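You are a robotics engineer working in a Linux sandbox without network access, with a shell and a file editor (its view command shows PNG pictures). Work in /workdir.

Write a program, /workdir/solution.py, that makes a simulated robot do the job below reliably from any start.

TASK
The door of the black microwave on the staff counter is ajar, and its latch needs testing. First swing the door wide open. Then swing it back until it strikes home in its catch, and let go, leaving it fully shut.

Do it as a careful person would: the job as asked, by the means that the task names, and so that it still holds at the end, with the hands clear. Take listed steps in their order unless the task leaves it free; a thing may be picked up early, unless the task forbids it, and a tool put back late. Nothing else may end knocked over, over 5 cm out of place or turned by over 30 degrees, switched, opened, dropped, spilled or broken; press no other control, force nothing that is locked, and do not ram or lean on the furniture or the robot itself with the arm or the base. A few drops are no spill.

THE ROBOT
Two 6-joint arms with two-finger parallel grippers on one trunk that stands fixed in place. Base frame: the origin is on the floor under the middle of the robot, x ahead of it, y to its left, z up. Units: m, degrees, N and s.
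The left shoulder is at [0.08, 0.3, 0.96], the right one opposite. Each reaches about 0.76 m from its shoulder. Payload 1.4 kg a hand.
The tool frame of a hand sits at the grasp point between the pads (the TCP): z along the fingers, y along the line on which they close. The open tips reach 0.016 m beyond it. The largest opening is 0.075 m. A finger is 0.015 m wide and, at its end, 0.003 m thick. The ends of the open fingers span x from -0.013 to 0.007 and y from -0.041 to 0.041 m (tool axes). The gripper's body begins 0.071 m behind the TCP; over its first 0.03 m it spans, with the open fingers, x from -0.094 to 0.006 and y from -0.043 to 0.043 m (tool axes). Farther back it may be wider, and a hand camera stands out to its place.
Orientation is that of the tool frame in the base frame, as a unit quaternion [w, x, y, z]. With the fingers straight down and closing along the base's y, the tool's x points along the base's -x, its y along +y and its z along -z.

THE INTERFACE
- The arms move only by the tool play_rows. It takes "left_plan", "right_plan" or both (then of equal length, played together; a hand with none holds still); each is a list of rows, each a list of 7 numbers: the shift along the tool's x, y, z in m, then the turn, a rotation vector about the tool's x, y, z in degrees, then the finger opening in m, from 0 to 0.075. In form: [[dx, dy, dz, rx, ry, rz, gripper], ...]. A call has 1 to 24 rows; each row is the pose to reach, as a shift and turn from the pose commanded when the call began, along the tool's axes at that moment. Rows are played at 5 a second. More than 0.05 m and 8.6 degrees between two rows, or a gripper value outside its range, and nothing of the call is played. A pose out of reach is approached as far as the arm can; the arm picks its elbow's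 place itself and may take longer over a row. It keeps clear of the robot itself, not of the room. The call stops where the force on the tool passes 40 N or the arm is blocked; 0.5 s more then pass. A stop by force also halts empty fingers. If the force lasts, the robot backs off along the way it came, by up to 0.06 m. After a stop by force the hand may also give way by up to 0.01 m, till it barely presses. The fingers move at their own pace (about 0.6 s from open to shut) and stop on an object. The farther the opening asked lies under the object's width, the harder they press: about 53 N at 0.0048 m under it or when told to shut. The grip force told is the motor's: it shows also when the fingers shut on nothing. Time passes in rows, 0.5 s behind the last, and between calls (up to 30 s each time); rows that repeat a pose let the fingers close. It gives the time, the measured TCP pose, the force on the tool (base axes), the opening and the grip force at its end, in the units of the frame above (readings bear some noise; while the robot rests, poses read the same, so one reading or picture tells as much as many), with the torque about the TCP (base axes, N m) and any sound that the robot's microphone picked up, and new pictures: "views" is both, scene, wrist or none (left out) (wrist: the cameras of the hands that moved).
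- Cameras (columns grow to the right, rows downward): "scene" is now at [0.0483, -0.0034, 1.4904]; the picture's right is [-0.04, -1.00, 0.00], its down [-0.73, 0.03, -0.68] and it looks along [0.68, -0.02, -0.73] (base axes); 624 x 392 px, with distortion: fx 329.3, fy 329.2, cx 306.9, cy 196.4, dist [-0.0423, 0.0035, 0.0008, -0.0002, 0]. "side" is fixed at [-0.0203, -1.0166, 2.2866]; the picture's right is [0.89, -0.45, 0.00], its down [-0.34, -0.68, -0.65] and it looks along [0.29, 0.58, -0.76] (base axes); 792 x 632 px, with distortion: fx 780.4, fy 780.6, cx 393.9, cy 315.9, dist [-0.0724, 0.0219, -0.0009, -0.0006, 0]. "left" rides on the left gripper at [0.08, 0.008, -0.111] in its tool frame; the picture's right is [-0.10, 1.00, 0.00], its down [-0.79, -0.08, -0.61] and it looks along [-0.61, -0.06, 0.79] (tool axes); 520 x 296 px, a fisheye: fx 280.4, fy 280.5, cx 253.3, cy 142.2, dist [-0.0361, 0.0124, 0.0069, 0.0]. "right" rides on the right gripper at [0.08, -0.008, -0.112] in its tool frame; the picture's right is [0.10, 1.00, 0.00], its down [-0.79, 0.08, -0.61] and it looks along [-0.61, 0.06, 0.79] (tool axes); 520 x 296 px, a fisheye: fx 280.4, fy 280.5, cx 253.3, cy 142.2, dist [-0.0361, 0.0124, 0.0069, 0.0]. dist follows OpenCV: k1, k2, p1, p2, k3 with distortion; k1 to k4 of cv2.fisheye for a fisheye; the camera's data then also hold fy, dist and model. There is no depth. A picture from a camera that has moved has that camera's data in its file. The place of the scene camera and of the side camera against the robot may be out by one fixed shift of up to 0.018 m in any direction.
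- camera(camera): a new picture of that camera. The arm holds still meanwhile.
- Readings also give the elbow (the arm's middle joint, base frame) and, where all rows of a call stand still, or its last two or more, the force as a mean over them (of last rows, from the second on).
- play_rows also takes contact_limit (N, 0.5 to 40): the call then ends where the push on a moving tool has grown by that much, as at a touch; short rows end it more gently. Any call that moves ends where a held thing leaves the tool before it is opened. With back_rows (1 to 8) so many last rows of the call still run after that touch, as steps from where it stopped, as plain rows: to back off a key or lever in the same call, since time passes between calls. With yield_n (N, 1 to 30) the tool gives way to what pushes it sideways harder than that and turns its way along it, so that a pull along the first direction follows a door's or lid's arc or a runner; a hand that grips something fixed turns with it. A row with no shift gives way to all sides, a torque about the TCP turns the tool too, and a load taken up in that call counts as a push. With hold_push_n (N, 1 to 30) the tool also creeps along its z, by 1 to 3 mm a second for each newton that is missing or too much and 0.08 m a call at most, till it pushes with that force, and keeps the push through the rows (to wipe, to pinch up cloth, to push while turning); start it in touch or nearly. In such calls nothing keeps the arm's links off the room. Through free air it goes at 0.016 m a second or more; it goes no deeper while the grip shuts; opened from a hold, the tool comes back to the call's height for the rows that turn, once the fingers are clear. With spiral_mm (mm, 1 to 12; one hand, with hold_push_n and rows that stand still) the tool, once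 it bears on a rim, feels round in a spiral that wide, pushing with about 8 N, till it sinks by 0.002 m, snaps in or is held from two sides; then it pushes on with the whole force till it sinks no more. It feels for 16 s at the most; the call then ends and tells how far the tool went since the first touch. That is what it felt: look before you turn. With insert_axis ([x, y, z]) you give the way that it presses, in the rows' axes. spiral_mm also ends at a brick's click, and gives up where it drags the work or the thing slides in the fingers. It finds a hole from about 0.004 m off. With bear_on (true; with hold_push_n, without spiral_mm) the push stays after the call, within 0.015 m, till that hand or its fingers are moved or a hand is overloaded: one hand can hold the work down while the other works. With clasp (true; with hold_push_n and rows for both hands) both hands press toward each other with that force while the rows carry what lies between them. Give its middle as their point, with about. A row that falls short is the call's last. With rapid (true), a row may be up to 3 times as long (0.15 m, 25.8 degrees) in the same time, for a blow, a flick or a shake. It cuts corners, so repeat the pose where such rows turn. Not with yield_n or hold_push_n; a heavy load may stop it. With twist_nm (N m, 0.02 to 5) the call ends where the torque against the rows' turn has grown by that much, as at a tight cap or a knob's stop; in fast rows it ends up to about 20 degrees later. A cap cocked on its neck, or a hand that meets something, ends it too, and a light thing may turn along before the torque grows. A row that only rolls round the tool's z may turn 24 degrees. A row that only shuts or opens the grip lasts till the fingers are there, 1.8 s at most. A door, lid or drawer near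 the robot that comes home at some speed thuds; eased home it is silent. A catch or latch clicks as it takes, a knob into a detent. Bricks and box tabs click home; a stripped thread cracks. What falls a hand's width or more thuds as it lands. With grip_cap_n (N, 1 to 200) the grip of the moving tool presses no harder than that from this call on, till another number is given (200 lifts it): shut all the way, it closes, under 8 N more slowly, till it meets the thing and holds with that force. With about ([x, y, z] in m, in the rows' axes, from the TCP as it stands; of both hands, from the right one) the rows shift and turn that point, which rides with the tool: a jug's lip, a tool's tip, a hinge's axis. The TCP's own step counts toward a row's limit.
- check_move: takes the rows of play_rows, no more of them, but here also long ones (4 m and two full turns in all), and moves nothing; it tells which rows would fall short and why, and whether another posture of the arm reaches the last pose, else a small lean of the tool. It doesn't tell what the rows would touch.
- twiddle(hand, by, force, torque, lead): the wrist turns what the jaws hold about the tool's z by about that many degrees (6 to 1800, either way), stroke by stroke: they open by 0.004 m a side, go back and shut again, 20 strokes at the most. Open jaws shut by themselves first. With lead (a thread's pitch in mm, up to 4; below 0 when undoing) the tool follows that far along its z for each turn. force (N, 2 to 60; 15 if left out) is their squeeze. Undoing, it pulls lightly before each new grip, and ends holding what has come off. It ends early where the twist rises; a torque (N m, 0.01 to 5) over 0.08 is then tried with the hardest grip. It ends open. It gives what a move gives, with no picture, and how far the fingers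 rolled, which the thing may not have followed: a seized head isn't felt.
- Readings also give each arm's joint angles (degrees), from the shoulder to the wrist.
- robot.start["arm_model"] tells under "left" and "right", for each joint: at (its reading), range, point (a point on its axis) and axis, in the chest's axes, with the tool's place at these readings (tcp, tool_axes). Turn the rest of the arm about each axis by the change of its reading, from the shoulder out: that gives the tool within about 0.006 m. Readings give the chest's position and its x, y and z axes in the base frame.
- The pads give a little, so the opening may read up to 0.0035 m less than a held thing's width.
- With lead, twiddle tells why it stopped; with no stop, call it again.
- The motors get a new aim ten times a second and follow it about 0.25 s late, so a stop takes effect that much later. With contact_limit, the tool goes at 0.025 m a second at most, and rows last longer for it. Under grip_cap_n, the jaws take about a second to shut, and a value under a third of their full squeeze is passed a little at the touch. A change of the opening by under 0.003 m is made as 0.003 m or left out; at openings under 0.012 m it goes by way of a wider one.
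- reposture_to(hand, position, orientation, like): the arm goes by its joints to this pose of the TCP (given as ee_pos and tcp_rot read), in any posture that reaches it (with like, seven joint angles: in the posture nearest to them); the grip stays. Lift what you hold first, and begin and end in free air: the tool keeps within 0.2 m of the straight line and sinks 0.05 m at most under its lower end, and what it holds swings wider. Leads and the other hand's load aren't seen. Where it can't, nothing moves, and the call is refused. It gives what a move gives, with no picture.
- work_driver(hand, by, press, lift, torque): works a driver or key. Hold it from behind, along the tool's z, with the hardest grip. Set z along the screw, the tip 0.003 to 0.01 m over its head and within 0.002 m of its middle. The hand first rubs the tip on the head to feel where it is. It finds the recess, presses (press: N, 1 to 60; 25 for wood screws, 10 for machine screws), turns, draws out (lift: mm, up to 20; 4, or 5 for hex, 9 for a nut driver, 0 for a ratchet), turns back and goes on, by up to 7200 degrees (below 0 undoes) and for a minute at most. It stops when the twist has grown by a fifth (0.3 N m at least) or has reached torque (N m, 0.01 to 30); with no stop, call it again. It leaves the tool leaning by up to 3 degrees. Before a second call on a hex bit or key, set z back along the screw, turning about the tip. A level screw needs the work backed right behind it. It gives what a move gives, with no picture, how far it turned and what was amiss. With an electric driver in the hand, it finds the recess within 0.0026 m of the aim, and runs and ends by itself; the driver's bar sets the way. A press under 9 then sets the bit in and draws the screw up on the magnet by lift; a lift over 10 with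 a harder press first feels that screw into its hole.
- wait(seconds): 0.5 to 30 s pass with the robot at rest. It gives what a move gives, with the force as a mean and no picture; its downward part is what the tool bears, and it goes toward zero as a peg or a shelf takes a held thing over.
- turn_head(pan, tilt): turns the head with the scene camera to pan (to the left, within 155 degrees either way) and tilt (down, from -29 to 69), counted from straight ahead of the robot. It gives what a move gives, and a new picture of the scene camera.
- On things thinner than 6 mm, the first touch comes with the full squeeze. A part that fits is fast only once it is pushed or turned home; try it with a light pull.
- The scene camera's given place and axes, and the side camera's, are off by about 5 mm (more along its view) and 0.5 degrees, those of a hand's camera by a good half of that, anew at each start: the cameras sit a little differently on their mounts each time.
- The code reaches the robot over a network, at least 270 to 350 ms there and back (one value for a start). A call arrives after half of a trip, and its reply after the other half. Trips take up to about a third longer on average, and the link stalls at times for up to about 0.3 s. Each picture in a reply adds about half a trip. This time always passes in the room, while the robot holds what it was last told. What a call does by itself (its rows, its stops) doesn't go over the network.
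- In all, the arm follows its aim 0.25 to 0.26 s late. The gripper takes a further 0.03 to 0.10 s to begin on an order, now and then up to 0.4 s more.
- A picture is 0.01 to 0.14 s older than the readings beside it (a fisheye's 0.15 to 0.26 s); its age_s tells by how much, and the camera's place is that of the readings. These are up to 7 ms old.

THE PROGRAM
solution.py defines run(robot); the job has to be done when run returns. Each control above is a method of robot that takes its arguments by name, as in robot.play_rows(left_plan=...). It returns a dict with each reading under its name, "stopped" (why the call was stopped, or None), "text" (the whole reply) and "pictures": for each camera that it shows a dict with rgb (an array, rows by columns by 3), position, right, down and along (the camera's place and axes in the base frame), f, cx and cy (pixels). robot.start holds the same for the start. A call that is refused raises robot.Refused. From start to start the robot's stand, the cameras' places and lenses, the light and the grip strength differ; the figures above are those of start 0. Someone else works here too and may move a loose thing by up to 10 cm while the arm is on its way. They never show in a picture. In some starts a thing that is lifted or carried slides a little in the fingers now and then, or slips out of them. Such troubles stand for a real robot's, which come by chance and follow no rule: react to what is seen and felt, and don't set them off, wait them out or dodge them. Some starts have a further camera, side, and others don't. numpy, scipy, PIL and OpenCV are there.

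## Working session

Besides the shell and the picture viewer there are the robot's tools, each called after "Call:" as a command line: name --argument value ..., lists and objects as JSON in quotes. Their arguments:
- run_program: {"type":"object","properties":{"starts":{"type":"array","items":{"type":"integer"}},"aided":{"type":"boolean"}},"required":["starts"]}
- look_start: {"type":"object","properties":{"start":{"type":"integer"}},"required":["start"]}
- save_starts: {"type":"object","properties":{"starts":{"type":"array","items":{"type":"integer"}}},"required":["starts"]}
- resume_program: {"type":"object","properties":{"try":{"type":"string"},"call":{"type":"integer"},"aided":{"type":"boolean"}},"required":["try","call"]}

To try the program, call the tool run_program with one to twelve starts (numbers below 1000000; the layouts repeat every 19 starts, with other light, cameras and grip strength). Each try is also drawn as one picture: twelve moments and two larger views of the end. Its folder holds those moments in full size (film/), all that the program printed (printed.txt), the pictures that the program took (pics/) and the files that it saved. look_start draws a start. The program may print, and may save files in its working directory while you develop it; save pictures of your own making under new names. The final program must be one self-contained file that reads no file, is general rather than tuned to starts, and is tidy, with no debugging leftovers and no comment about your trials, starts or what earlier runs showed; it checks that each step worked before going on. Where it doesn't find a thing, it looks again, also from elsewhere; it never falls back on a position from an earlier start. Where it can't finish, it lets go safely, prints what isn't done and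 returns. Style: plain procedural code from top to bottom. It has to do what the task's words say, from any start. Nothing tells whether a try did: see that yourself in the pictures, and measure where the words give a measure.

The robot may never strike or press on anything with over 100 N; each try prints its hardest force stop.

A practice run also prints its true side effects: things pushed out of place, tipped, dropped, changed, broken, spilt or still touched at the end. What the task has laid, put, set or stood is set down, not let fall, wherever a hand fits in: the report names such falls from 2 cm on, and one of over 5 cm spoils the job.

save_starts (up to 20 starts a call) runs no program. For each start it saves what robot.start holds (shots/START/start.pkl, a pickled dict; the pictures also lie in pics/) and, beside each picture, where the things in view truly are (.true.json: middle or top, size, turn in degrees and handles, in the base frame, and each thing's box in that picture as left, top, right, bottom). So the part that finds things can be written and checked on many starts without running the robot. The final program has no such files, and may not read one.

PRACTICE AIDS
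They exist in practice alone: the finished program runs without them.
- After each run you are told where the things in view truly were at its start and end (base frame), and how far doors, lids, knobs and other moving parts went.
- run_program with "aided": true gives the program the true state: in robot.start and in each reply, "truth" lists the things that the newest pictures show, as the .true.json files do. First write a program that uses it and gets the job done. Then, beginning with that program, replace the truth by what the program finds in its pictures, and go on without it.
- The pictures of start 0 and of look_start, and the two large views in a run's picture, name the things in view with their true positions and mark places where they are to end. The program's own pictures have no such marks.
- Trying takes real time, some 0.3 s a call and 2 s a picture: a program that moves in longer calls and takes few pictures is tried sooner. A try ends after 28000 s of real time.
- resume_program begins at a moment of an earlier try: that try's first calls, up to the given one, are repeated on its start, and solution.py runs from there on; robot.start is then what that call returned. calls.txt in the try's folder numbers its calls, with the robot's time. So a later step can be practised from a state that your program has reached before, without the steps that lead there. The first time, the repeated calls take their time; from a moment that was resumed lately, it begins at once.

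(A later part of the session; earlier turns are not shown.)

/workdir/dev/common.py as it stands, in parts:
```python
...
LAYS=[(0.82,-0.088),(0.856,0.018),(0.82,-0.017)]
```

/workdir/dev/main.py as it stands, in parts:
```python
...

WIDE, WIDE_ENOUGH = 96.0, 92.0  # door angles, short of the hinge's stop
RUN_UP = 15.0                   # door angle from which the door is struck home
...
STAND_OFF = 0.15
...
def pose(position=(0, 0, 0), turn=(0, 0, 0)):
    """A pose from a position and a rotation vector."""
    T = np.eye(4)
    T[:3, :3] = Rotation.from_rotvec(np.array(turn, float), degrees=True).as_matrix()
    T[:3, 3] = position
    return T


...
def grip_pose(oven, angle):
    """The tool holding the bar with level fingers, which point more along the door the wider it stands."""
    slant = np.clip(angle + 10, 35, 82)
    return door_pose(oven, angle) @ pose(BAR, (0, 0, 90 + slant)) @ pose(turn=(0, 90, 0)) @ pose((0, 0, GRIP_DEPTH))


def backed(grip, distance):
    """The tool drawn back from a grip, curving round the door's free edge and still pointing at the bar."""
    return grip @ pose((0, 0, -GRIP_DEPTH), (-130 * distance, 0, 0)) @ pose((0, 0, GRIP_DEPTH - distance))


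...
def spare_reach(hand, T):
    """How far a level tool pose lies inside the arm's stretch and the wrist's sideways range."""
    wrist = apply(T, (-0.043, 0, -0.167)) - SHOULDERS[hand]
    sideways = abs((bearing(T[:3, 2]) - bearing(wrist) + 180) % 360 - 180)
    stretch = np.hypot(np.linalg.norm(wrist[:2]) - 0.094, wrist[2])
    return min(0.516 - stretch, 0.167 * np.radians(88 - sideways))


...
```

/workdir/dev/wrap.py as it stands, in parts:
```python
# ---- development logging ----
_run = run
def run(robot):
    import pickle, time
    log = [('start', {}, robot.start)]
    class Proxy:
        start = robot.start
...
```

Call:
run_program --starts '[0,1,2]' --aided true

```text
start 0: the program ran to its end; ended at 110 s after 55 calls; force stops 0; side effects: none; picture: runs/008_start0/film.png
truly, at the start (base frame, m): microwave door middle [0.664, -0.16, 1.041], turned to 25.0 degrees (shut 0.0, open 100.0); microwave timer dial middle [0.527, -0.362, 0.997], turned to -0.0 degrees (shut 0.0, open 300.0); microwave power dial middle [0.527, -0.362, 1.094], turned to 180.0 degrees (shut 0.0, open 180.0)
truly, at the end (base frame, m): microwave door middle [0.709, -0.219, 1.041], turned to -0.0 degrees (shut 0.0, open 100.0); microwave timer dial middle [0.527, -0.362, 0.997], turned to -0.0 degrees (shut 0.0, open 300.0); microwave power dial middle [0.527, -0.362, 1.094], turned to 180.0 degrees (shut 0.0, open 180.0)
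truly, parts that move: microwave door turns from 0 (shut) to 100 (open) degrees: 25 at the start, -0 to 95.6 on the way, -0 at the end; microwave timer dial turns from 0 (shut) to 300 (open) degrees: -0 at the start, -0 to -0 on the way, -0 at the end; microwave power dial turns from 0 (shut) to 180 (open) degrees: 180 at the start, 180 to 180 on the way, 180 at the end; microwave turntable turns from 0 (shut) to 90 (open) degrees: 0 at the start, 0 to 0 on the way, 0 at the end
 1] [16.7] []
      dev [-2.2  0.4  1.5] [0.1 0.  0.5] spare 0.121 planned 16.3
# 38 reposture_to r 81.7 F [0.6, -1.1, 1.6] gap 0.0401 0.0 q [40, -27, 0, 158, -41, 136, 1] [16.7] []
# 39 wait {'seconds': 0.5} [16.7] []
# 40 camera {'camera': 'right'} [16.7] ['taken']
   fit angle 17.07 n 160 mean 0.87 door 69 0.96
   locate True [-8.8  2.9  7.1] [-0.4  0.5  0.6] bar [ -5.7   5.1 146.9]
# 41 play_rows r 86.2 F [-5.8, -2.2, 0.3] gap 0.0401 0.0 q [32, -1, 0, 137, -45, 140, 1] [16.7] []
      dev [ 0.8  0.1 -2.5] [-0.1  0.1 -0.2] spare 0.110 planned 16.3
# 42 wait {'seconds': 0.5} [16.7] []
# 43 camera {'camera': 'right'} [16.7] ['taken']
   fit angle 16.96 n 126 mean 0.81 door 62 0.93
   locate True [-5.4  4.7  3.3] [0.5 0.4 0.7] bar [ 2.5  0.3 51.2]
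# 44 play_rows r 90.4 F [-5.2, -2.1, -0.2] gap 0.0401 0.1 q [28, 11, 0, 124, -45, 144, 1] [16.7] []
      dev [-2.8  1.7 -2.3] [-0.6 -0.3  0.5] spare 0.099 planned 16.3
# 45 wait {'seconds': 0.5} [16.7] []
# 46 camera {'camera': 'right'} [16.7] ['taken']
   fit angle 17.17 n 159 mean 0.94 door 58 0.91
   locate True [-1.   5.7  0.4] [0.9 0.1 0.8] bar [ 7.3  0.2 -9.6]
# 47 play_rows r 93.6 F [2.2, -0.9, 2.3] gap 0.0401 0.2 q [28, 12, 0, 124, -47, 145, 1] [16.7] []
      dev [-4.9  0.2  1. ] [-0.2 -0.3  0.4] spare 0.095 planned 16.3
# 48 play_rows r 96.5 F [0.5, 0.0, 1.4] gap 0.011 26.2 q [28, 12, 0, 124, -47, 145, 1] [16.6] []
      dev [-4.1  0.1  0.9] [-0.2 -0.3  0.1] spare 0.095 planned 16.3
# 49 play_rows r 98.3 F [-13.4, 2.8, 0.6] gap 0.011 25.9 q [6, 11, 0, 127, -48, 104, 0] [-0.0] ['heard: click']
      dev [-4.5  5.5 -6.5] [ 0.1 -0.6 -0.5] spare 0.220 planned 17.2
# 50 play_rows r 99.4 F [-0.9, -0.4, 0.8] gap 0.011 25.9 q [6, 10, 0, 127, -48, 104, 0] [-0.0] []
      dev [-0.6  0.9 -0.6] [ 0.2 -0.  -0.1] spare 0.216 planned 17.2
# 51 play_rows r 101.0 F [0.2, 0.2, -0.2] gap 0.0401 0.1 q [6, 10, 0, 127, -48, 104, 0] [-0.0] []
      dev [-0.5  0.8 -0.6] [ 0.2 -0.1 -0.1] spare 0.216 planned 17.2
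# 52 play_rows r 104.3 F [3.4, 0.6, 0.5] gap 0.0401 0.1 q [-13, -23, 0, 156, -43, 65, 0] [-0.0] []
      dev [-3.   0.3  2.1] [ 0.1 -0.6 -0.6] spare 0.183 planned 17.2
# 53 play_rows r 108.3 F [-4.2, -2.7, -1.8] gap 0.0401 0.0 q [0, 5, 0, 114, 60, 90, 0] [-0.0] []
      dev [0.7 0.7 0.2] [-0.1 -0.2  0.1] spare 0.125 planned 17.2
# 54 wait {'seconds': 0.5} [-0.0] []
# 55 camera {'camera': 'scene'} [-0.0] ['taken']
   fit angle 0.67 n 173 mean 0.98 door 75 0.99
The door has clicked home and is shut; the hands are clear.

start 1: the program ran to its end; ended at 107 s after 55 calls; force stops 0; side effects: none; picture: runs/008_start1/film.png
truly, at the start (base frame, m): microwave door middle [0.699, -0.054, 1.041], turned to 25.0 degrees (shut 0.0, open 100.0); microwave timer dial middle [0.562, -0.256, 0.997], turned to -0.0 degrees (shut 0.0, open 300.0); microwave power dial middle [0.562, -0.256, 1.094], turned to 180.0 degrees (shut 0.0, open 180.0)
truly, at the end (base frame, m): microwave door middle [0.744, -0.113, 1.041], turned to -0.0 degrees (shut 0.0, open 100.0); microwave timer dial middle [0.562, -0.256, 0.997], turned to -0.0 degrees (shut 0.0, open 300.0); microwave power dial middle [0.562, -0.256, 1.094], turned to 180.0 degrees (shut 0.0, open 180.0)
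truly, parts that move: microwave door turns from 0 (shut) to 100 (open) degrees: 25 at the start, -0 to 95.2 on the way, -0 at the end; microwave timer dial turns from 0 (shut) to 300 (open) degrees: -0 at the start, -0 to -0 on the way, -0 at the end; microwave power dial turns from 0 (shut) to 180 (open) degrees: 180 at the start, 180 to 180 on the way, 180 at the end; microwave turntable turns from 0 (shut) to 90 (open) degrees: 0 at the start, 0 to 0 on the way, 0 at the end
17.6] []
      dev [-1.9 -0.3  0.7] [-0.1  0.1  0.3] spare 0.083 planned 17.0
# 38 reposture_to r 79.3 F [-0.5, -1.3, 1.2] gap 0.04 0.0 q [52, 5, 0, 135, -50, 149, 0] [17.6] []
# 39 wait {'seconds': 0.5} [17.6] []
# 40 camera {'camera': 'right'} [17.6] ['taken']
   fit angle 17.39 n 134 mean 0.93 door 68 1.00
   locate True [ 1.7 -3.  -6.3] [-0.1  0.5  1.8] bar [  4.7  -3.9 135.7]
# 41 play_rows r 83.7 F [-3.2, -3.0, 0.5] gap 0.04 0.2 q [44, 21, 0, 116, -46, 152, 2] [17.6] []
      dev [-2.6  0.2 -2.2] [-0.8 -0.2  0.1] spare 0.074 planned 17.0
# 42 wait {'seconds': 0.5} [17.6] []
# 43 camera {'camera': 'right'} [17.6] ['taken']
   fit angle 17.43 n 127 mean 0.85 door 63 0.91
   locate True [ 3.5 -4.8 -5.8] [0.6 0.5 2. ] bar [ 4.8 -3.2 54.5]
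# 44 play_rows r 87.6 F [-5.0, -4.1, -0.3] gap 0.04 0.1 q [39, 30, 0, 101, -41, 156, 3] [17.6] []
      dev [-1.5 -0.4 -3.2] [-0.3 -0.1  0.2] spare 0.065 planned 17.0
# 45 wait {'seconds': 0.5} [17.6] []
# 46 camera {'camera': 'right'} [17.6] ['taken']
   fit angle 17.75 n 158 mean 0.90 door 59 0.90
   locate True [ 3.4 -7.2 -3.8] [0.5 0.4 1.9] bar [ 1.4 -0.8 -4.1]
# 47 play_rows r 90.6 F [-1.9, -0.5, -0.7] gap 0.04 0.0 q [38, 30, 0, 101, -41, 156, 3] [17.6] []
      dev [-1.9 -0.3 -2.8] [-0.4 -0.1  0.5] spare 0.065 planned 17.0
# 48 play_rows r 93.4 F [-2.8, -1.4, 0.6] gap 0.0116 23.0 q [38, 30, 0, 101, -41, 156, 2] [17.5] []
      dev [-1.7 -0.7 -1.8] [-0.2 -0.1 -0.1] spare 0.065 planned 17.0
# 49 play_rows r 95.7 F [-17.4, 3.0, 1.8] gap 0.0116 26.4 q [21, 24, 0, 111, -43, 121, 2] [-0.0] ['heard: click']
      dev [ -0.4   6.3 -12.8] [ 2.7  0.6 -0.5] spare 0.173 planned 17.7
# 50 play_rows r 97.0 F [-2.8, -1.0, -0.1] gap 0.0116 25.7 q [21, 23, 0, 111, -43, 121, 2] [-0.0] []
      dev [-0.6  1.1 -1.4] [0.2 0.1 0.2] spare 0.166 planned 17.7
# 51 play_rows r 98.4 F [-2.8, -1.0, -0.5] gap 0.0394 0.2 q [21, 23, 0, 111, -43, 121, 2] [-0.0] []
      dev [-0.5  1.3 -1.5] [0.2 0.  0.2] spare 0.166 planned 17.7
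# 52 play_rows r 101.6 F [4.7, 1.2, -1.7] gap 0.0394 0.1 q [16, -10, 0, 149, -48, 96, 2] [-0.0] []
      dev [-1.8  1.3  2.5] [ 0.2 -0.5  0.2] spare 0.239 planned 17.7
# 53 play_rows r 105.4 F [-0.6, 1.0, -0.5] gap 0.0394 0.0 q [0, 5, 0, 114, 60, 90, 0] [-0.0] []
      dev [ 1.4  2.  -0.9] [-0.2 -0.5 -0. ] spare 0.125 planned 17.7
# 54 wait {'seconds': 0.5} [-0.0] []
# 55 camera {'camera': 'scene'} [-0.0] ['taken']
   fit angle 0.41 n 186 mean 0.96 door 74 0.96
The door has clicked home and is shut; the hands are clear.

start 2: the program ran to its end; ended at 109 s after 55 calls; force stops 0; side effects: none; picture: runs/008_start2/film.png
truly, at the start (base frame, m): microwave door middle [0.664, -0.089, 1.041], turned to 25.0 degrees (shut 0.0, open 100.0); microwave timer dial middle [0.527, -0.291, 0.997], turned to -0.0 degrees (shut 0.0, open 300.0); microwave power dial middle [0.527, -0.291, 1.094], turned to 180.0 degrees (shut 0.0, open 180.0)
truly, at the end (base frame, m): microwave door middle [0.709, -0.148, 1.041], turned to -0.0 degrees (shut 0.0, open 100.0); microwave timer dial middle [0.527, -0.291, 0.997], turned to -0.0 degrees (shut 0.0, open 300.0); microwave power dial middle [0.527, -0.291, 1.094], turned to 180.0 degrees (shut 0.0, open 180.0)
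truly, parts that move: microwave door turns from 0 (shut) to 100 (open) degrees: 25 at the start, -0 to 94.4 on the way, -0 at the end; microwave timer dial turns from 0 (shut) to 300 (open) degrees: -0 at the start, -0 to -0 on the way, -0 at the end; microwave power dial turns from 0 (shut) to 180 (open) degrees: 180 at the start, 180 to 180 on the way, 180 at the end; microwave turntable turns from 0 (shut) to 90 (open) degrees: 0 at the start, 0 to 0 on the way, 0 at the end
-46, 156, 1] [18.8] []
      dev [-3.4  0.6  0.9] [-0.  -0.1  0.8] spare 0.064 planned 17.2
# 38 reposture_to r 79.7 F [0.2, -0.4, 2.5] gap 0.04 0.1 q [57, -9, 0, 145, -46, 156, 1] [18.8] []
# 39 wait {'seconds': 0.5} [18.8] []
# 40 camera {'camera': 'right'} [18.8] ['taken']
   fit angle 18.84 n 158 mean 0.86 door 69 0.94
   locate True [3.9 7.1 7. ] [-0.6  0.2  3.1] bar [  7.7   7.4 148.4]
# 41 play_rows r 84.4 F [-3.8, -3.3, -0.3] gap 0.04 0.2 q [45, 11, 0, 127, -48, 155, 3] [18.8] []
      dev [-2.3 -0.1 -2.4] [-0.5 -0.4 -0. ] spare 0.067 planned 17.2
# 42 wait {'seconds': 0.5} [18.8] []
# 43 camera {'camera': 'right'} [18.8] ['taken']
   fit angle 18.84 n 126 mean 0.88 door 62 0.93
   locate True [4.5 6.3 7.1] [0.  0.2 3.4] bar [ 3.5 -1.5 54.3]
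# 44 play_rows r 88.8 F [-3.4, -2.4, -0.4] gap 0.04 0.0 q [38, 20, 0, 114, -44, 156, 4] [18.8] []
      dev [-2.   0.5 -2.3] [-0.4 -0.2  0.4] spare 0.062 planned 17.2
# 45 wait {'seconds': 0.5} [18.8] []
# 46 camera {'camera': 'right'} [18.8] ['taken']
   fit angle 18.81 n 144 mean 0.80 door 61 0.61
   locate True [4.6 1.6 7.5] [-0.7  0.2  2.7] bar [ 2.1 -5.3 -5.2]
# 47 play_rows r 91.8 F [1.3, 0.9, 0.5] gap 0.04 0.1 q [38, 20, 0, 114, -44, 156, 3] [18.8] []
      dev [-1.7  3.4  0.1] [ 0.2 -0.1  0.5] spare 0.066 planned 17.2
# 48 play_rows r 95.1 F [1.4, 1.3, -0.1] gap 0.0105 22.2 q [38, 20, 0, 115, -45, 155, 3] [18.8] []
      dev [1.2 3.4 0.5] [-0.4  0.   0.3] spare 0.066 planned 17.2
# 49 play_rows r 97.0 F [-11.2, 3.4, 0.7] gap 0.0105 22.1 q [16, 13, 0, 124, -46, 112, 2] [-0.0] ['heard: click']
      dev [-1.   7.2 -7.7] [ 0.1  0.2 -0.9] spare 0.195 planned 18.8
# 50 play_rows r 98.3 F [-0.3, 1.9, 2.0] gap 0.0103 21.4 q [16, 13, 0, 124, -46, 113, 2] [-0.0] []
      dev [-0.6  1.  -1. ] [-0.1  0.1 -0.1] spare 0.191 planned 18.8
# 51 play_rows r 99.8 F [0.0, 0.5, -0.1] gap 0.0404 0.0 q [16, 13, 0, 124, -46, 113, 2] [-0.0] []
      dev [-0.5  1.1 -0.9] [ 0.   0.1 -0. ] spare 0.191 planned 18.8
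# 52 play_rows r 103.0 F [3.9, 1.7, 0.1] gap 0.0404 0.1 q [5, -24, 0, 156, -41, 82, 2] [-0.0] []
      dev [-2.8  1.6  1.7] [ 0.1 -0.5 -0.2] spare 0.233 planned 18.8
# 53 play_rows r 106.9 F [-4.0, 1.1, -1.9] gap 0.0404 0.0 q [0, 5, 0, 114, 60, 89, -1] [-0.0] []
      dev [ 1.9  0.8 -0.8] [-0.2 -0.1 -0.5] spare 0.125 planned 18.8
# 54 wait {'seconds': 0.5} [-0.0] []
# 55 camera {'camera': 'scene'} [-0.0] ['taken']
   fit angle 0.32 n 179 mean 0.97 door 74 0.99
The door has clicked home and is shut; the hands are clear.
```

View /workdir/runs/008_start0/film.png

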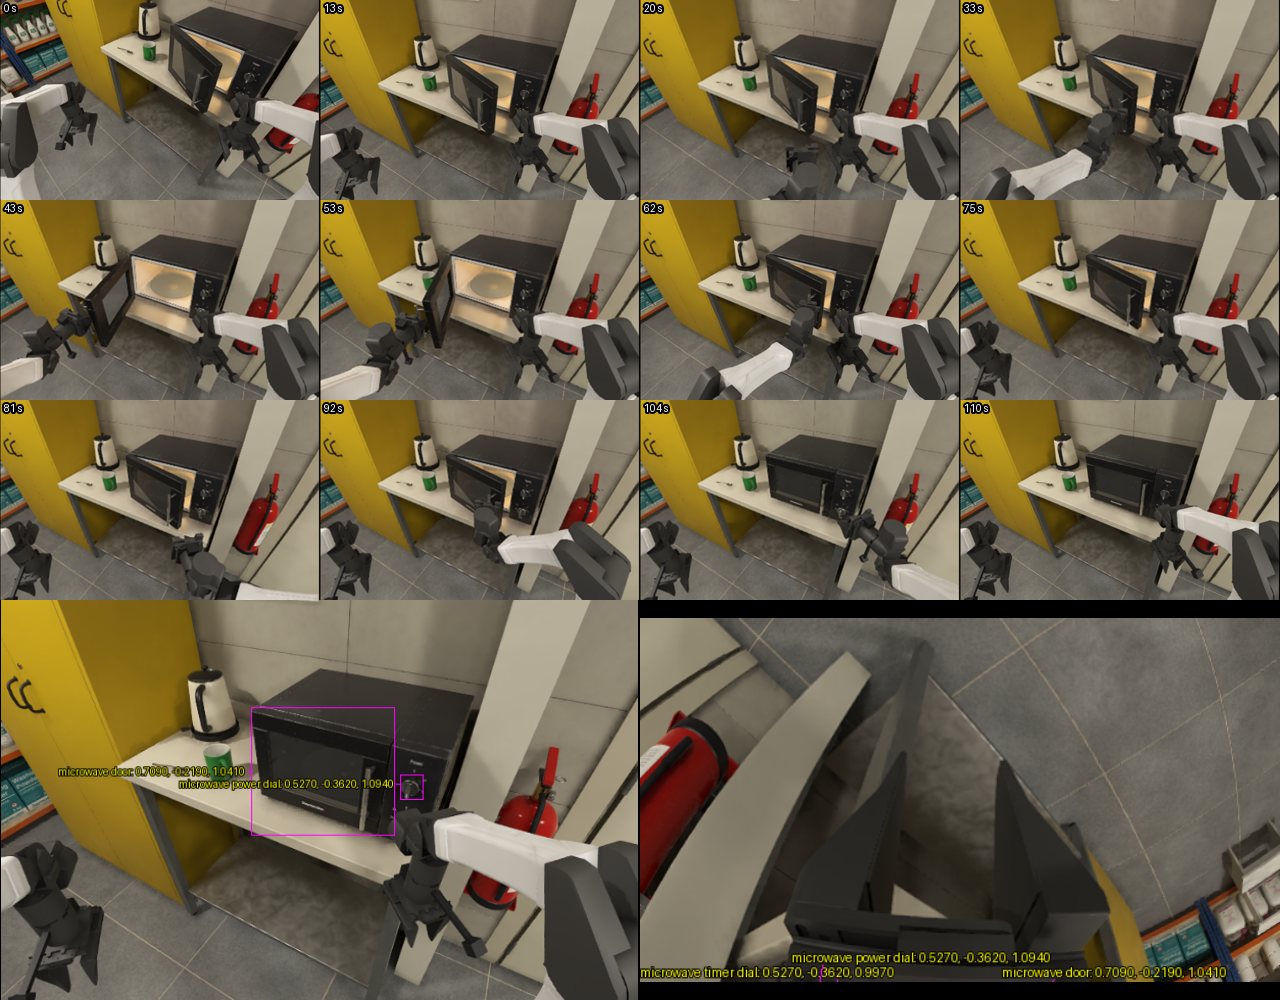

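```bash
cd /workdir/runs; cut -c1-190 008_start2/printed.txt | head -90; ls 008_start2 008_start2/film
```

```text
# 1 wait {'seconds': 0.5} [25.0] []
# 2 camera {'camera': 'scene'} [25.0] ['taken']
   fit angle 24.82 n 283 mean 0.97 door 137 0.95
# 3 turn_head {'pan': -9.598437187101077, 'tilt': 40.64065669972034} [25.0] []
# 4 wait {'seconds': 0.5} [25.0] []
# 5 camera {'camera': 'scene'} [25.0] ['taken']
   fit angle 24.96 n 281 mean 0.96 door 136 0.94
# 6 play_rows l 19.2 F [-1.7, 6.5, -0.2] gap 0.04 0.3 q [65, 8, 0, 129, -46, 140, 1] [25.0] []
      dev [2.5 1.7 0.2] [0.2 0.6 0.3] spare 0.108 planned None
# 7 reposture_to l 20.3 F [0.3, 2.3, 0.6] gap 0.04 0.1 q [65, 8, 0, 129, -46, 140, 1] [25.0] []
# 8 wait {'seconds': 0.5} [25.0] []
# 9 camera {'camera': 'left'} [25.0] ['taken']
   fit angle 25.13 n 135 mean 0.88 door 65 0.98
   locate True [24.7 12.8 29.8] [0.9 2.7 1.9] bar [ 27.9  10.6 171.2]
# 10 play_rows l 25.1 F [-4.8, 4.6, -0.7] gap 0.04 0.2 q [47, 22, 0, 115, -44, 109, 0] [25.0] []
      dev [-2.   1.2 -3.1] [-0.4 -0.1 -0.4] spare 0.188 planned None
# 11 wait {'seconds': 0.5} [25.0] []
# 12 camera {'camera': 'left'} [25.0] ['taken']
   fit angle 25.27 n 173 mean 0.87 door 59 0.88
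   locate True [28.  16.9 25.3] [0.9 3.8 0.5] bar [ 5.9  3.6 50.5]
# 13 play_rows l 29.2 F [-4.5, 4.2, 0.3] gap 0.04 0.0 q [42, 31, 0, 100, -37, 96, 0] [25.0] []
      dev [-5.  -0.9 -2.8] [-0.2 -0.5  0.3] spare 0.140 planned None
# 14 wait {'seconds': 0.5} [25.0] []
# 15 camera {'camera': 'left'} [25.0] ['taken']
   fit angle 25.20 n 82 mean 1.00 door 42 1.00
   locate True [27.1 19.3 22.5] [ 0.7  4.1 -0.4] bar [ 3.7  3.4 -7.8]
# 16 play_rows l 32.3 F [-0.4, -0.5, 0.1] gap 0.04 0.0 q [41, 31, 0, 100, -37, 96, 1] [25.0] []
      dev [-4.4 -1.9  0. ] [-0.2 -0.8  0.1] spare 0.142 planned None
# 17 play_rows l 35.1 F [-0.6, 0.3, 0.8] gap 0.0106 30.2 q [41, 31, 0, 100, -37, 96, 1] [24.9] []
      dev [-1.7  0.5 -0.4] [-0.5  0.  -0.1] spare 0.142 planned None
# 18 play_rows l 37.6 F [3.5, -3.0, -0.1] gap 0.0103 21.1 q [31, 19, 0, 118, -43, 86, 1] [41.9] []
      dev [-0.1 -3.1  2.5] [ 0.4 -0.  -0.5] spare 0.203 planned 25.2
# 19 play_rows l 40.0 F [2.9, -2.8, -0.6] gap 0.0103 23.3 q [17, 16, 0, 122, -44, 70, 0] [58.7] []
      dev [ 0.6 -9.1  2.7] [ 1.7  0.1 -1.3] spare 0.201 planned 42.9
# 20 play_rows l 42.5 F [-8.5, -1.1, 0.7] gap 0.0105 24.2 q [2, 23, 0, 112, -39, 50, -1] [76.2] []
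      dev [-0.7 -9.9 -1. ] [ 0.9  0.2 -2.3] spare 0.139 planned 60.6
# 21 play_rows l 44.9 F [-11.0, -0.1, 0.5] gap 0.0105 24.1 q [-9, 46, 0, 72, -17, 23, -6] [94.4] []
      dev [-5.8 -4.2 -3.1] [-0.4  0.1 -3.5] spare 0.059 planned 78.3
# 22 wait {'seconds': 0.5} [94.4] []
# 23 camera {'camera': 'scene'} [94.4] ['taken']
   fit angle 93.78 n 337 mean 0.89 door 135 0.95
The door stands wide open at 94 degrees.
# 24 play_rows l 50.3 F [6.5, 0.0, 1.0] gap 0.0105 24.4 q [0, 25, 0, 108, -38, 46, -1] [78.8] []
      dev [-1.8 -5.   3.4] [ 0.8  0.1 -2.5] spare 0.128 planned 96.0
# 25 play_rows l 52.5 F [7.5, -0.7, -0.5] gap 0.0105 24.1 q [13, 16, 0, 122, -44, 69, 0] [66.1] []
      dev [0.8 6.8 2.3] [-1.3 -0.2 -1.5] spare 0.192 planned 80.2
# 26 play_rows l 54.8 F [-1.8, 2.7, 0.4] gap 0.0103 23.0 q [26, 16, 0, 122, -44, 82, 1] [50.4] []
      dev [ 0.8  6.  -3.1] [-1.2  0.3 -0.9] spare 0.213 planned 64.5
# 27 play_rows l 57.1 F [-4.1, 4.2, 0.5] gap 0.01 24.4 q [37, 24, 0, 110, -40, 92, 1] [34.0] []
      dev [-0.3  2.5 -2.2] [-0.5 -0.1 -0.3] spare 0.172 planned 48.7
# 28 play_rows l 59.3 F [-6.5, 6.2, 0.8] gap 0.01 23.7 q [46, 38, 0, 87, -31, 108, 1] [18.9] []
      dev [-2.3  2.3 -2.5] [ 0.3 -0.2  0.5] spare 0.102 planned 33.0
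# 29 wait {'seconds': 0.5} [18.9] []
# 30 camera {'camera': 'scene'} [18.9] ['taken']
   fit angle 18.90 n 252 mean 0.98 door 111 0.97
# 31 play_rows l 63.3 F [-0.9, 1.2, 0.8] gap 0.0099 23.8 q [46, 38, 0, 87, -32, 108, 1] [18.8] []
      dev [-0.2  0.3  0.1] [-0.1 -0.1  0.1] spare 0.105 planned 17.2
# 32 play_rows l 64.8 F [-0.5, 1.8, -0.2] gap 0.0399 0.1 q [46, 38, 0, 87, -32, 108, 1] [18.8] []
      dev [-0.2  0.3  0.1] [-0.1 -0.1  0.1] spare 0.105 planned 17.2
# 33 play_rows l 68.0 F [1.4, -2.4, -2.7] gap 0.0399 0.0 q [65, 23, 0, 112, -38, 146, 6] [18.8] []
      dev [ 3.2 -1.7  2.3] [0.3 0.2 0.4] spare 0.091 planned 17.2
# 34 play_rows l 71.9 F [-6.3, -0.8, -2.7] gap 0.0399 0.0 q [-1, 24, 0, 88, 68, 90, 0] [18.8] []
      dev [ 1.9  2.3 -2.3] [-0.2 -0.2  0.1] spare -0.156 planned 17.2
# 35 wait {'seconds': 0.5} [18.8] []
# 36 camera {'camera': 'scene'} [18.8] ['taken']
   fit angle 18.91 n 279 mean 0.98 door 138 0.99
# 37 play_rows r 78.7 F [0.6, 0.0, 4.0] gap 0.04 0.1 q [57, -9, 0, 145, -46, 156, 1] [18.8] []
      dev [-3.4  0.6  0.9] [-0.  -0.1  0.8] spare 0.064 planned 17.2
# 38 reposture_to r 79.7 F [0.2, -0.4, 2.5] gap 0.04 0.1 q [57, -9, 0, 145, -46, 156, 1] [18.8] []
# 39 wait {'seconds': 0.5} [18.8] []
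# 40 camera {'camera': 'right'} [18.8] ['taken']
   fit angle 18.84 n 158 mean 0.86 door 69 0.94
   locate True [3.9 7.1 7. ] [-0.6  0.2  3.1] bar [  7.7   7.4 148.4]
# 41 play_rows r 84.4 F [-3.8, -3.3, -0.3] gap 0.04 0.2 q [45, 11, 0, 127, -48, 155, 3] [18.8] []
      dev [-2.3 -0.1 -2.4] [-0.5 -0.4 -0. ] spare 0.067 planned 17.2
# 42 wait {'seconds': 0.5} [18.8] []
# 43 camera {'camera': 'right'} [18.8] ['taken']
   fit angle 18.84 n 126 mean 0.88 door 62 0.93
   locate True [4.5 6.3 7.1] [0.  0.2 3.4] bar [ 3.5 -1.5 54.3]
# 44 play_rows r 88.8 F [-3.4, -2.4, -0.4] gap 0.04 0.0 q [38, 20, 0, 114, -44, 156, 4] [18.8] []
      dev [-2.   0.5 -2.3] [-0.4 -0.2  0.4] spare 0.062 planned 17.2
# 45 wait {'seconds': 0.5} [18.8] []
# 46 camera {'camera': 'right'} [18.8] ['taken']
   fit angle 18.81 n 144 mean 0.80 door 61 0.61
   locate True [4.6 1.6 7.5] [-0.7  0.2  2.7] bar [ 2.1 -5.3 -5.2]
# 47 play_rows r 91.8 F [1.3, 0.9, 0.5] gap 0.04 0.1 q [38, 20, 0, 114, -44, 156, 3] [18.8] []
      dev [-1.7  3.4  0.1] [ 0.2 -0.1  0.5] spare 0.066 planned 17.2
# 48 play_rows r 95.1 F [1.4, 1.3, -0.1] gap 0.0105 22.2 q [38, 20, 0, 115, -45, 155, 3] [18.8] []
      dev [1.2 3.4 0.5] [-0.4  0.   0.3] spare 0.066 planned 17.2
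# 49 play_rows r 97.0 F [-11.2, 3.4, 0.7] gap 0.0105 22.1 q [16, 13, 0, 124, -46, 112, 2] [-0.0] ['heard: click']
008_start2:
calls.txt
film
film.png
log.pkl
pics
printed.txt
solution.py

008_start2/film:
00_0s.png
01_13s.png
02_20s.png
03_32s.png
04_45s.png
05_52s.png
06_61s.png
07_73s.png
08_79s.png
09_90s.png
10_103s.png
11_109s.png
```

```bash
cd /workdir/dev; python3 - <<'EOF'
s=open('wrap.py').read()
s=s.replace("print(","dprint(")
s=s.replace("_run = run\n","_run = run\ndef dprint(*a):\n    with open('dev.txt', 'a') as f:\n        print(*a, file=f)\n",1)
open('wrap.py','w').write(s)
EOF
cat t_reach.py; sed -i 's/^WIDE, WIDE_ENOUGH = 96.0, 92.0/WIDE, WIDE_ENOUGH = 97.5, 93.0/' main.py
python3 - <<'EOF'
import sys; sys.path.insert(0,'/workdir/dev')
from main import *
from common import LAYS
for L in LAYS:
    oven=pose((*L,.922),(0,0,225))
    print(L,[round(spare_reach('left',grip_pose(oven,a)),3) for a in (90,94,96,98,100)],[round(spare_reach('left',backed(grip_pose(oven,a),STAND_OFF)),3) for a in (90,94,96,98,100)])
EOF
cat main.py wrap.py > ../solution.py
```

```text
import main as M, kin, numpy as np
for piv in kin.LAY:
    oven=M.pose([*piv,.922],(0,0,225));print(piv)
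    for hand,cases in (('left',[(25,.15),(25,.06),(25,0),(50,0),(72,0),(96,0),(96,.06),(96,.15),(15,0),(15,.15),(0,0)]),('right',[(19,.15),(15,.15),(15,.06),(15,0),(19,0),(25,0),(-2,0),(0,.15)])):
        for a,d in cases:
            T=M.backed(M.grip_pose(oven,a),d);q,e=kin.ik(hand,T[:3,3],T[:3,:3])
            print('  ',hand,a,d,T[:3,3].round(3),round(M.bearing(T[:3,2])),q.round(0),round(e,1),'spare',round(M.spare_reach(hand,T),3))
(0.82, -0.088) [np.float64(0.105), np.float64(0.087), np.float64(0.078), np.float64(0.07), np.float64(0.056)] [np.float64(0.14), np.float64(0.115), np.float64(0.104), np.float64(0.094), np.float64(0.085)]
(0.856, 0.018) [np.float64(0.07), np.float64(0.052), np.float64(0.037), np.float64(0.021), np.float64(0.005)] [np.float64(0.094), np.float64(0.075), np.float64(0.067), np.float64(0.059), np.float64(0.052)]
(0.82, -0.017) [np.float64(0.08), np.float64(0.063), np.float64(0.055), np.float64(0.048), np.float64(0.04)] [np.float64(0.104), np.float64(0.083), np.float64(0.074), np.float64(0.066), np.float64(0.058)]
```

Call:
run_program --starts '[3,4,5,6,7,8,9,10,11,12,13,14]' --aided true

```text
start 3: the program ran to its end; ended at 112 s after 59 calls; force stops 0; side effects: none; picture: runs/009_start3/film.png
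truly, at the start (base frame, m): microwave door middle [0.664, -0.16, 1.041], turned to 25.0 degrees (shut 0.0, open 100.0); microwave timer dial middle [0.527, -0.362, 0.997], turned to -0.0 degrees (shut 0.0, open 300.0); microwave power dial middle [0.527, -0.362, 1.094], turned to 180.0 degrees (shut 0.0, open 180.0)
truly, at the end (base frame, m): microwave door middle [0.709, -0.219, 1.041], turned to -0.0 degrees (shut 0.0, open 100.0); microwave timer dial middle [0.527, -0.362, 0.997], turned to -0.0 degrees (shut 0.0, open 300.0); microwave power dial middle [0.527, -0.362, 1.094], turned to 180.0 degrees (shut 0.0, open 180.0)
truly, parts that move: microwave door turns from 0 (shut) to 100 (open) degrees: 25 at the start, -0 to 95.8 on the way, -0 at the end; microwave timer dial turns from 0 (shut) to 300 (open) degrees: -0 at the start, -0 to -0 on the way, -0 at the end; microwave power dial turns from 0 (shut) to 180 (open) degrees: 180 at the start, 180 to 180 on the way, 180 at the end; microwave turntable turns from 0 (shut) to 90 (open) degrees: 0 at the start, 0 to 0 on the way, 0 at the end
The door stands wide open at 95 degrees.
The door has clicked home and is shut; the hands are clear.

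start 4: the program ran to its end; ended at 108 s after 56 calls; force stops 0; side effects: none; picture: runs/009_start4/film.png
truly, at the start (base frame, m): microwave door middle [0.699, -0.054, 1.041], turned to 25.0 degrees (shut 0.0, open 100.0); microwave timer dial middle [0.562, -0.256, 0.997], turned to -0.0 degrees (shut 0.0, open 300.0); microwave power dial middle [0.562, -0.256, 1.094], turned to 180.0 degrees (shut 0.0, open 180.0)
truly, at the end (base frame, m): microwave door middle [0.744, -0.113, 1.041], turned to 0.0 degrees (shut 0.0, open 100.0); microwave timer dial middle [0.562, -0.256, 0.997], turned to -0.0 degrees (shut 0.0, open 300.0); microwave power dial middle [0.562, -0.256, 1.094], turned to 180.0 degrees (shut 0.0, open 180.0)
truly, parts that move: microwave door turns from 0 (shut) to 100 (open) degrees: 25 at the start, -0 to 98 on the way, 0 at the end; microwave timer dial turns from 0 (shut) to 300 (open) degrees: -0 at the start, -0 to -0 on the way, -0 at the end; microwave power dial turns from 0 (shut) to 180 (open) degrees: 180 at the start, 180 to 180 on the way, 180 at the end; microwave turntable turns from 0 (shut) to 90 (open) degrees: 0 at the start, 0 to 0 on the way, 0 at the end
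The door stands wide open at 97 degrees.
The door has clicked home and is shut; the hands are clear.

start 5: the program ran to its end; ended at 108 s after 56 calls; force stops 0; side effects: none; picture: runs/009_start5/film.png
truly, at the start (base frame, m): microwave door middle [0.664, -0.089, 1.041], turned to 25.0 degrees (shut 0.0, open 100.0); microwave timer dial middle [0.527, -0.291, 0.997], turned to -0.0 degrees (shut 0.0, open 300.0); microwave power dial middle [0.527, -0.291, 1.094], turned to 180.0 degrees (shut 0.0, open 180.0)
truly, at the end (base frame, m): microwave door middle [0.709, -0.148, 1.041], turned to -0.0 degrees (shut 0.0, open 100.0); microwave timer dial middle [0.527, -0.291, 0.997], turned to -0.0 degrees (shut 0.0, open 300.0); microwave power dial middle [0.527, -0.291, 1.094], turned to 180.0 degrees (shut 0.0, open 180.0)
truly, parts that move: microwave door turns from 0 (shut) to 100 (open) degrees: 25 at the start, -0 to 96.9 on the way, -0 at the end; microwave timer dial turns from 0 (shut) to 300 (open) degrees: -0 at the start, -0 to -0 on the way, -0 at the end; microwave power dial turns from 0 (shut) to 180 (open) degrees: 180 at the start, 180 to 180 on the way, 180 at the end; microwave turntable turns from 0 (shut) to 90 (open) degrees: 0 at the start, 0 to 0 on the way, 0 at the end
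The door stands wide open at 96 degrees.
The door has clicked home and is shut; the hands are clear.

start 6: the program ran to its end; ended at 104 s after 56 calls; force stops 0; side effects: none; picture: runs/009_start6/film.png
truly, at the start (base frame, m): microwave door middle [0.664, -0.16, 1.041], turned to 25.0 degrees (shut 0.0, open 100.0); microwave timer dial middle [0.527, -0.362, 0.997], turned to -0.0 degrees (shut 0.0, open 300.0); microwave power dial middle [0.527, -0.362, 1.094], turned to 180.0 degrees (shut 0.0, open 180.0)
truly, at the end (base frame, m): microwave door middle [0.709, -0.219, 1.041], turned to -0.0 degrees (shut 0.0, open 100.0); microwave timer dial middle [0.527, -0.362, 0.997], turned to -0.0 degrees (shut 0.0, open 300.0); microwave power dial middle [0.527, -0.362, 1.094], turned to 180.0 degrees (shut 0.0, open 180.0)
truly, parts that move: microwave door turns from 0 (shut) to 100 (open) degrees: 25 at the start, -0 to 96.1 on the way, -0 at the end; microwave timer dial turns from 0 (shut) to 300 (open) degrees: -0 at the start, -0 to -0 on the way, -0 at the end; microwave power dial turns from 0 (shut) to 180 (open) degrees: 180 at the start, 180 to 180 on the way, 180 at the end; microwave turntable turns from 0 (shut) to 90 (open) degrees: 0 at the start, 0 to 0 on the way, 0 at the end
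The door stands wide open at 95 degrees.
The door has clicked home and is shut; the hands are clear.

start 7: the program ran to its end; ended at 113 s after 59 calls; force stops 0; side effects: none; picture: runs/009_start7/film.png
truly, at the start (base frame, m): microwave door middle [0.699, -0.054, 1.041], turned to 25.0 degrees (shut 0.0, open 100.0); microwave timer dial middle [0.562, -0.256, 0.997], turned to -0.0 degrees (shut 0.0, open 300.0); microwave power dial middle [0.562, -0.256, 1.094], turned to 180.0 degrees (shut 0.0, open 180.0)
truly, at the end (base frame, m): microwave door middle [0.744, -0.113, 1.041], turned to -0.0 degrees (shut 0.0, open 100.0); microwave timer dial middle [0.562, -0.256, 0.997], turned to -0.0 degrees (shut 0.0, open 300.0); microwave power dial middle [0.562, -0.256, 1.094], turned to 180.0 degrees (shut 0.0, open 180.0)
truly, parts that move: microwave door turns from 0 (shut) to 100 (open) degrees: 25 at the start, -0 to 95.5 on the way, -0 at the end; microwave timer dial turns from 0 (shut) to 300 (open) degrees: -0 at the start, -0 to -0 on the way, -0 at the end; microwave power dial turns from 0 (shut) to 180 (open) degrees: 180 at the start, 180 to 180 on the way, 180 at the end; microwave turntable turns from 0 (shut) to 90 (open) degrees: 0 at the start, 0 to 0 on the way, 0 at the end
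The door stands wide open at 94 degrees.
The door has clicked home and is shut; the hands are clear.

start 8: the program ran to its end; ended at 109 s after 56 calls; force stops 1, the hardest at 40 N; side effects: none; picture: runs/009_start8/film.png
truly, at the start (base frame, m): microwave door middle [0.664, -0.089, 1.041], turned to 25.0 degrees (shut 0.0, open 100.0); microwave timer dial middle [0.527, -0.291, 0.997], turned to -0.0 degrees (shut 0.0, open 300.0); microwave power dial middle [0.527, -0.291, 1.094], turned to 180.0 degrees (shut 0.0, open 180.0)
truly, at the end (base frame, m): microwave door middle [0.709, -0.148, 1.041], turned to -0.0 degrees (shut 0.0, open 100.0); microwave timer dial middle [0.527, -0.291, 0.997], turned to -0.0 degrees (shut 0.0, open 300.0); microwave power dial middle [0.527, -0.291, 1.094], turned to 180.0 degrees (shut 0.0, open 180.0)
truly, parts that move: microwave door turns from 0 (shut) to 100 (open) degrees: 25 at the start, -0 to 95.6 on the way, -0 at the end; microwave timer dial turns from 0 (shut) to 300 (open) degrees: -0 at the start, -0 to -0 on the way, -0 at the end; microwave power dial turns from 0 (shut) to 180 (open) degrees: 180 at the start, 180 to 180 on the way, 180 at the end; microwave turntable turns from 0 (shut) to 90 (open) degrees: 0 at the start, 0 to 0 on the way, 0 at the end
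The door stands wide open at 95 degrees.
The door has clicked home and is shut; the hands are clear.

start 9: the program ran to its end; ended at 107 s after 56 calls; force stops 0; side effects: none; picture: runs/009_start9/film.png
truly, at the start (base frame, m): microwave door middle [0.664, -0.16, 1.041], turned to 25.0 degrees (shut 0.0, open 100.0); microwave timer dial middle [0.527, -0.362, 0.997], turned to -0.0 degrees (shut 0.0, open 300.0); microwave power dial middle [0.527, -0.362, 1.094], turned to 180.0 degrees (shut 0.0, open 180.0)
truly, at the end (base frame, m): microwave door middle [0.709, -0.219, 1.041], turned to -0.0 degrees (shut 0.0, open 100.0); microwave timer dial middle [0.527, -0.362, 0.997], turned to -0.0 degrees (shut 0.0, open 300.0); microwave power dial middle [0.527, -0.362, 1.094], turned to 180.0 degrees (shut 0.0, open 180.0)
truly, parts that move: microwave door turns from 0 (shut) to 100 (open) degrees: 25 at the start, -0 to 96.3 on the way, -0 at the end; microwave timer dial turns from 0 (shut) to 300 (open) degrees: -0 at the start, -0 to -0 on the way, -0 at the end; microwave power dial turns from 0 (shut) to 180 (open) degrees: 180 at the start, 180 to 180 on the way, 180 at the end; microwave turntable turns from 0 (shut) to 90 (open) degrees: 0 at the start, 0 to 0 on the way, 0 at the end
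The door stands wide open at 95 degrees.
The door has clicked home and is shut; the hands are clear.

start 10: the program ran to its end; ended at 108 s after 56 calls; force stops 0; side effects: none; picture: runs/009_start10/film.png
truly, at the start (base frame, m): microwave door middle [0.699, -0.054, 1.041], turned to 25.0 degrees (shut 0.0, open 100.0); microwave timer dial middle [0.562, -0.256, 0.997], turned to -0.0 degrees (shut 0.0, open 300.0); microwave power dial middle [0.562, -0.256, 1.094], turned to 180.0 degrees (shut 0.0, open 180.0)
truly, at the end (base frame, m): microwave door middle [0.744, -0.113, 1.041], turned to -0.0 degrees (shut 0.0, open 100.0); microwave timer dial middle [0.562, -0.256, 0.997], turned to -0.0 degrees (shut 0.0, open 300.0); microwave power dial middle [0.562, -0.256, 1.094], turned to 180.0 degrees (shut 0.0, open 180.0)
truly, parts that move: microwave door turns from 0 (shut) to 100 (open) degrees: 25 at the start, -0 to 97.6 on the way, -0 at the end; microwave timer dial turns from 0 (shut) to 300 (open) degrees: -0 at the start, -0 to -0 on the way, -0 at the end; microwave power dial turns from 0 (shut) to 180 (open) degrees: 180 at the start, 180 to 180 on the way, 180 at the end; microwave turntable turns from 0 (shut) to 90 (open) degrees: 0 at the start, 0 to 0 on the way, 0 at the end
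The door stands wide open at 97 degrees.
The door has clicked home and is shut; the hands are clear.

start 11: the program ran to its end; ended at 109 s after 56 calls; force stops 0; side effects: none; picture: runs/009_start11/film.png
truly, at the start (base frame, m): microwave door middle [0.664, -0.089, 1.041], turned to 25.0 degrees (shut 0.0, open 100.0); microwave timer dial middle [0.527, -0.291, 0.997], turned to -0.0 degrees (shut 0.0, open 300.0); microwave power dial middle [0.527, -0.291, 1.094], turned to 180.0 degrees (shut 0.0, open 180.0)
truly, at the end (base frame, m): microwave door middle [0.709, -0.148, 1.041], turned to -0.0 degrees (shut 0.0, open 100.0); microwave timer dial middle [0.527, -0.291, 0.997], turned to -0.0 degrees (shut 0.0, open 300.0); microwave power dial middle [0.527, -0.291, 1.094], turned to 180.0 degrees (shut 0.0, open 180.0)
truly, parts that move: microwave door turns from 0 (shut) to 100 (open) degrees: 25 at the start, -0 to 98.1 on the way, -0 at the end; microwave timer dial turns from 0 (shut) to 300 (open) degrees: -0 at the start, -0 to -0 on the way, -0 at the end; microwave power dial turns from 0 (shut) to 180 (open) degrees: 180 at the start, 180 to 180 on the way, 180 at the end; microwave turntable turns from 0 (shut) to 90 (open) degrees: 0 at the start, 0 to 0 on the way, 0 at the end
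The door stands wide open at 97 degrees.
The door has clicked home and is shut; the hands are clear.

start 12: the program ran to its end; ended at 104 s after 56 calls; force stops 1, the hardest at 40 N; side effects: none; picture: runs/009_start12/film.png
truly, at the start (base frame, m): microwave door middle [0.664, -0.089, 1.041], turned to 25.0 degrees (shut 0.0, open 100.0); microwave timer dial middle [0.527, -0.291, 0.997], turned to -0.0 degrees (shut 0.0, open 300.0); microwave power dial middle [0.527, -0.291, 1.094], turned to 180.0 degrees (shut 0.0, open 180.0)
truly, at the end (base frame, m): microwave door middle [0.709, -0.148, 1.041], turned to -0.0 degrees (shut 0.0, open 100.0); microwave timer dial middle [0.527, -0.291, 0.997], turned to -0.0 degrees (shut 0.0, open 300.0); microwave power dial middle [0.527, -0.291, 1.094], turned to 180.0 degrees (shut 0.0, open 180.0)
truly, parts that move: microwave door turns from 0 (shut) to 100 (open) degrees: 25 at the start, -0 to 97 on the way, -0 at the end; microwave timer dial turns from 0 (shut) to 300 (open) degrees: -0 at the start, -0 to -0 on the way, -0 at the end; microwave power dial turns from 0 (shut) to 180 (open) degrees: 180 at the start, 180 to 180 on the way, 180 at the end; microwave turntable turns from 0 (shut) to 90 (open) degrees: 0 at the start, 0 to 0 on the way, 0 at the end
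The door stands wide open at 96 degrees.
The door has clicked home and is shut; the hands are clear.

start 13: the program ran to its end; ended at 108 s after 56 calls; force stops 0; side effects: none; picture: runs/009_start13/film.png
truly, at the start (base frame, m): microwave door middle [0.664, -0.089, 1.041], turned to 25.0 degrees (shut 0.0, open 100.0); microwave timer dial middle [0.527, -0.291, 0.997], turned to -0.0 degrees (shut 0.0, open 300.0); microwave power dial middle [0.527, -0.291, 1.094], turned to 180.0 degrees (shut 0.0, open 180.0)
truly, at the end (base frame, m): microwave door middle [0.709, -0.148, 1.041], turned to -0.0 degrees (shut 0.0, open 100.0); microwave timer dial middle [0.527, -0.291, 0.997], turned to -0.0 degrees (shut 0.0, open 300.0); microwave power dial middle [0.527, -0.291, 1.094], turned to 180.0 degrees (shut 0.0, open 180.0)
truly, parts that move: microwave door turns from 0 (shut) to 100 (open) degrees: 25 at the start, -0 to 95.8 on the way, -0 at the end; microwave timer dial turns from 0 (shut) to 300 (open) degrees: -0 at the start, -0 to -0 on the way, -0 at the end; microwave power dial turns from 0 (shut) to 180 (open) degrees: 180 at the start, 180 to 180 on the way, 180 at the end; microwave turntable turns from 0 (shut) to 90 (open) degrees: 0 at the start, 0 to 0 on the way, 0 at the end
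The door stands wide open at 95 degrees.
The door has clicked home and is shut; the hands are clear.

start 14: the program ran to its end; ended at 111 s after 59 calls; force stops 0; side effects: none; picture: runs/009_start14/film.png
truly, at the start (base frame, m): microwave door middle [0.664, -0.089, 1.041], turned to 25.0 degrees (shut 0.0, open 100.0); microwave timer dial middle [0.527, -0.291, 0.997], turned to -0.0 degrees (shut 0.0, open 300.0); microwave power dial middle [0.527, -0.291, 1.094], turned to 180.0 degrees (shut 0.0, open 180.0)
truly, at the end (base frame, m): microwave door middle [0.709, -0.148, 1.041], turned to -0.0 degrees (shut 0.0, open 100.0); microwave timer dial middle [0.527, -0.291, 0.997], turned to -0.0 degrees (shut 0.0, open 300.0); microwave power dial middle [0.527, -0.291, 1.094], turned to 180.0 degrees (shut 0.0, open 180.0)
truly, parts that move: microwave door turns from 0 (shut) to 100 (open) degrees: 25 at the start, -0 to 95.5 on the way, -0 at the end; microwave timer dial turns from 0 (shut) to 300 (open) degrees: -0 at the start, -0 to -0 on the way, -0 at the end; microwave power dial turns from 0 (shut) to 180 (open) degrees: 180 at the start, 180 to 180 on the way, 180 at the end; microwave turntable turns from 0 (shut) to 90 (open) degrees: 0 at the start, 0 to 0 on the way, 0 at the end
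The door stands wide open at 95 degrees.
The door has clicked home and is shut; the hands are clear.
```

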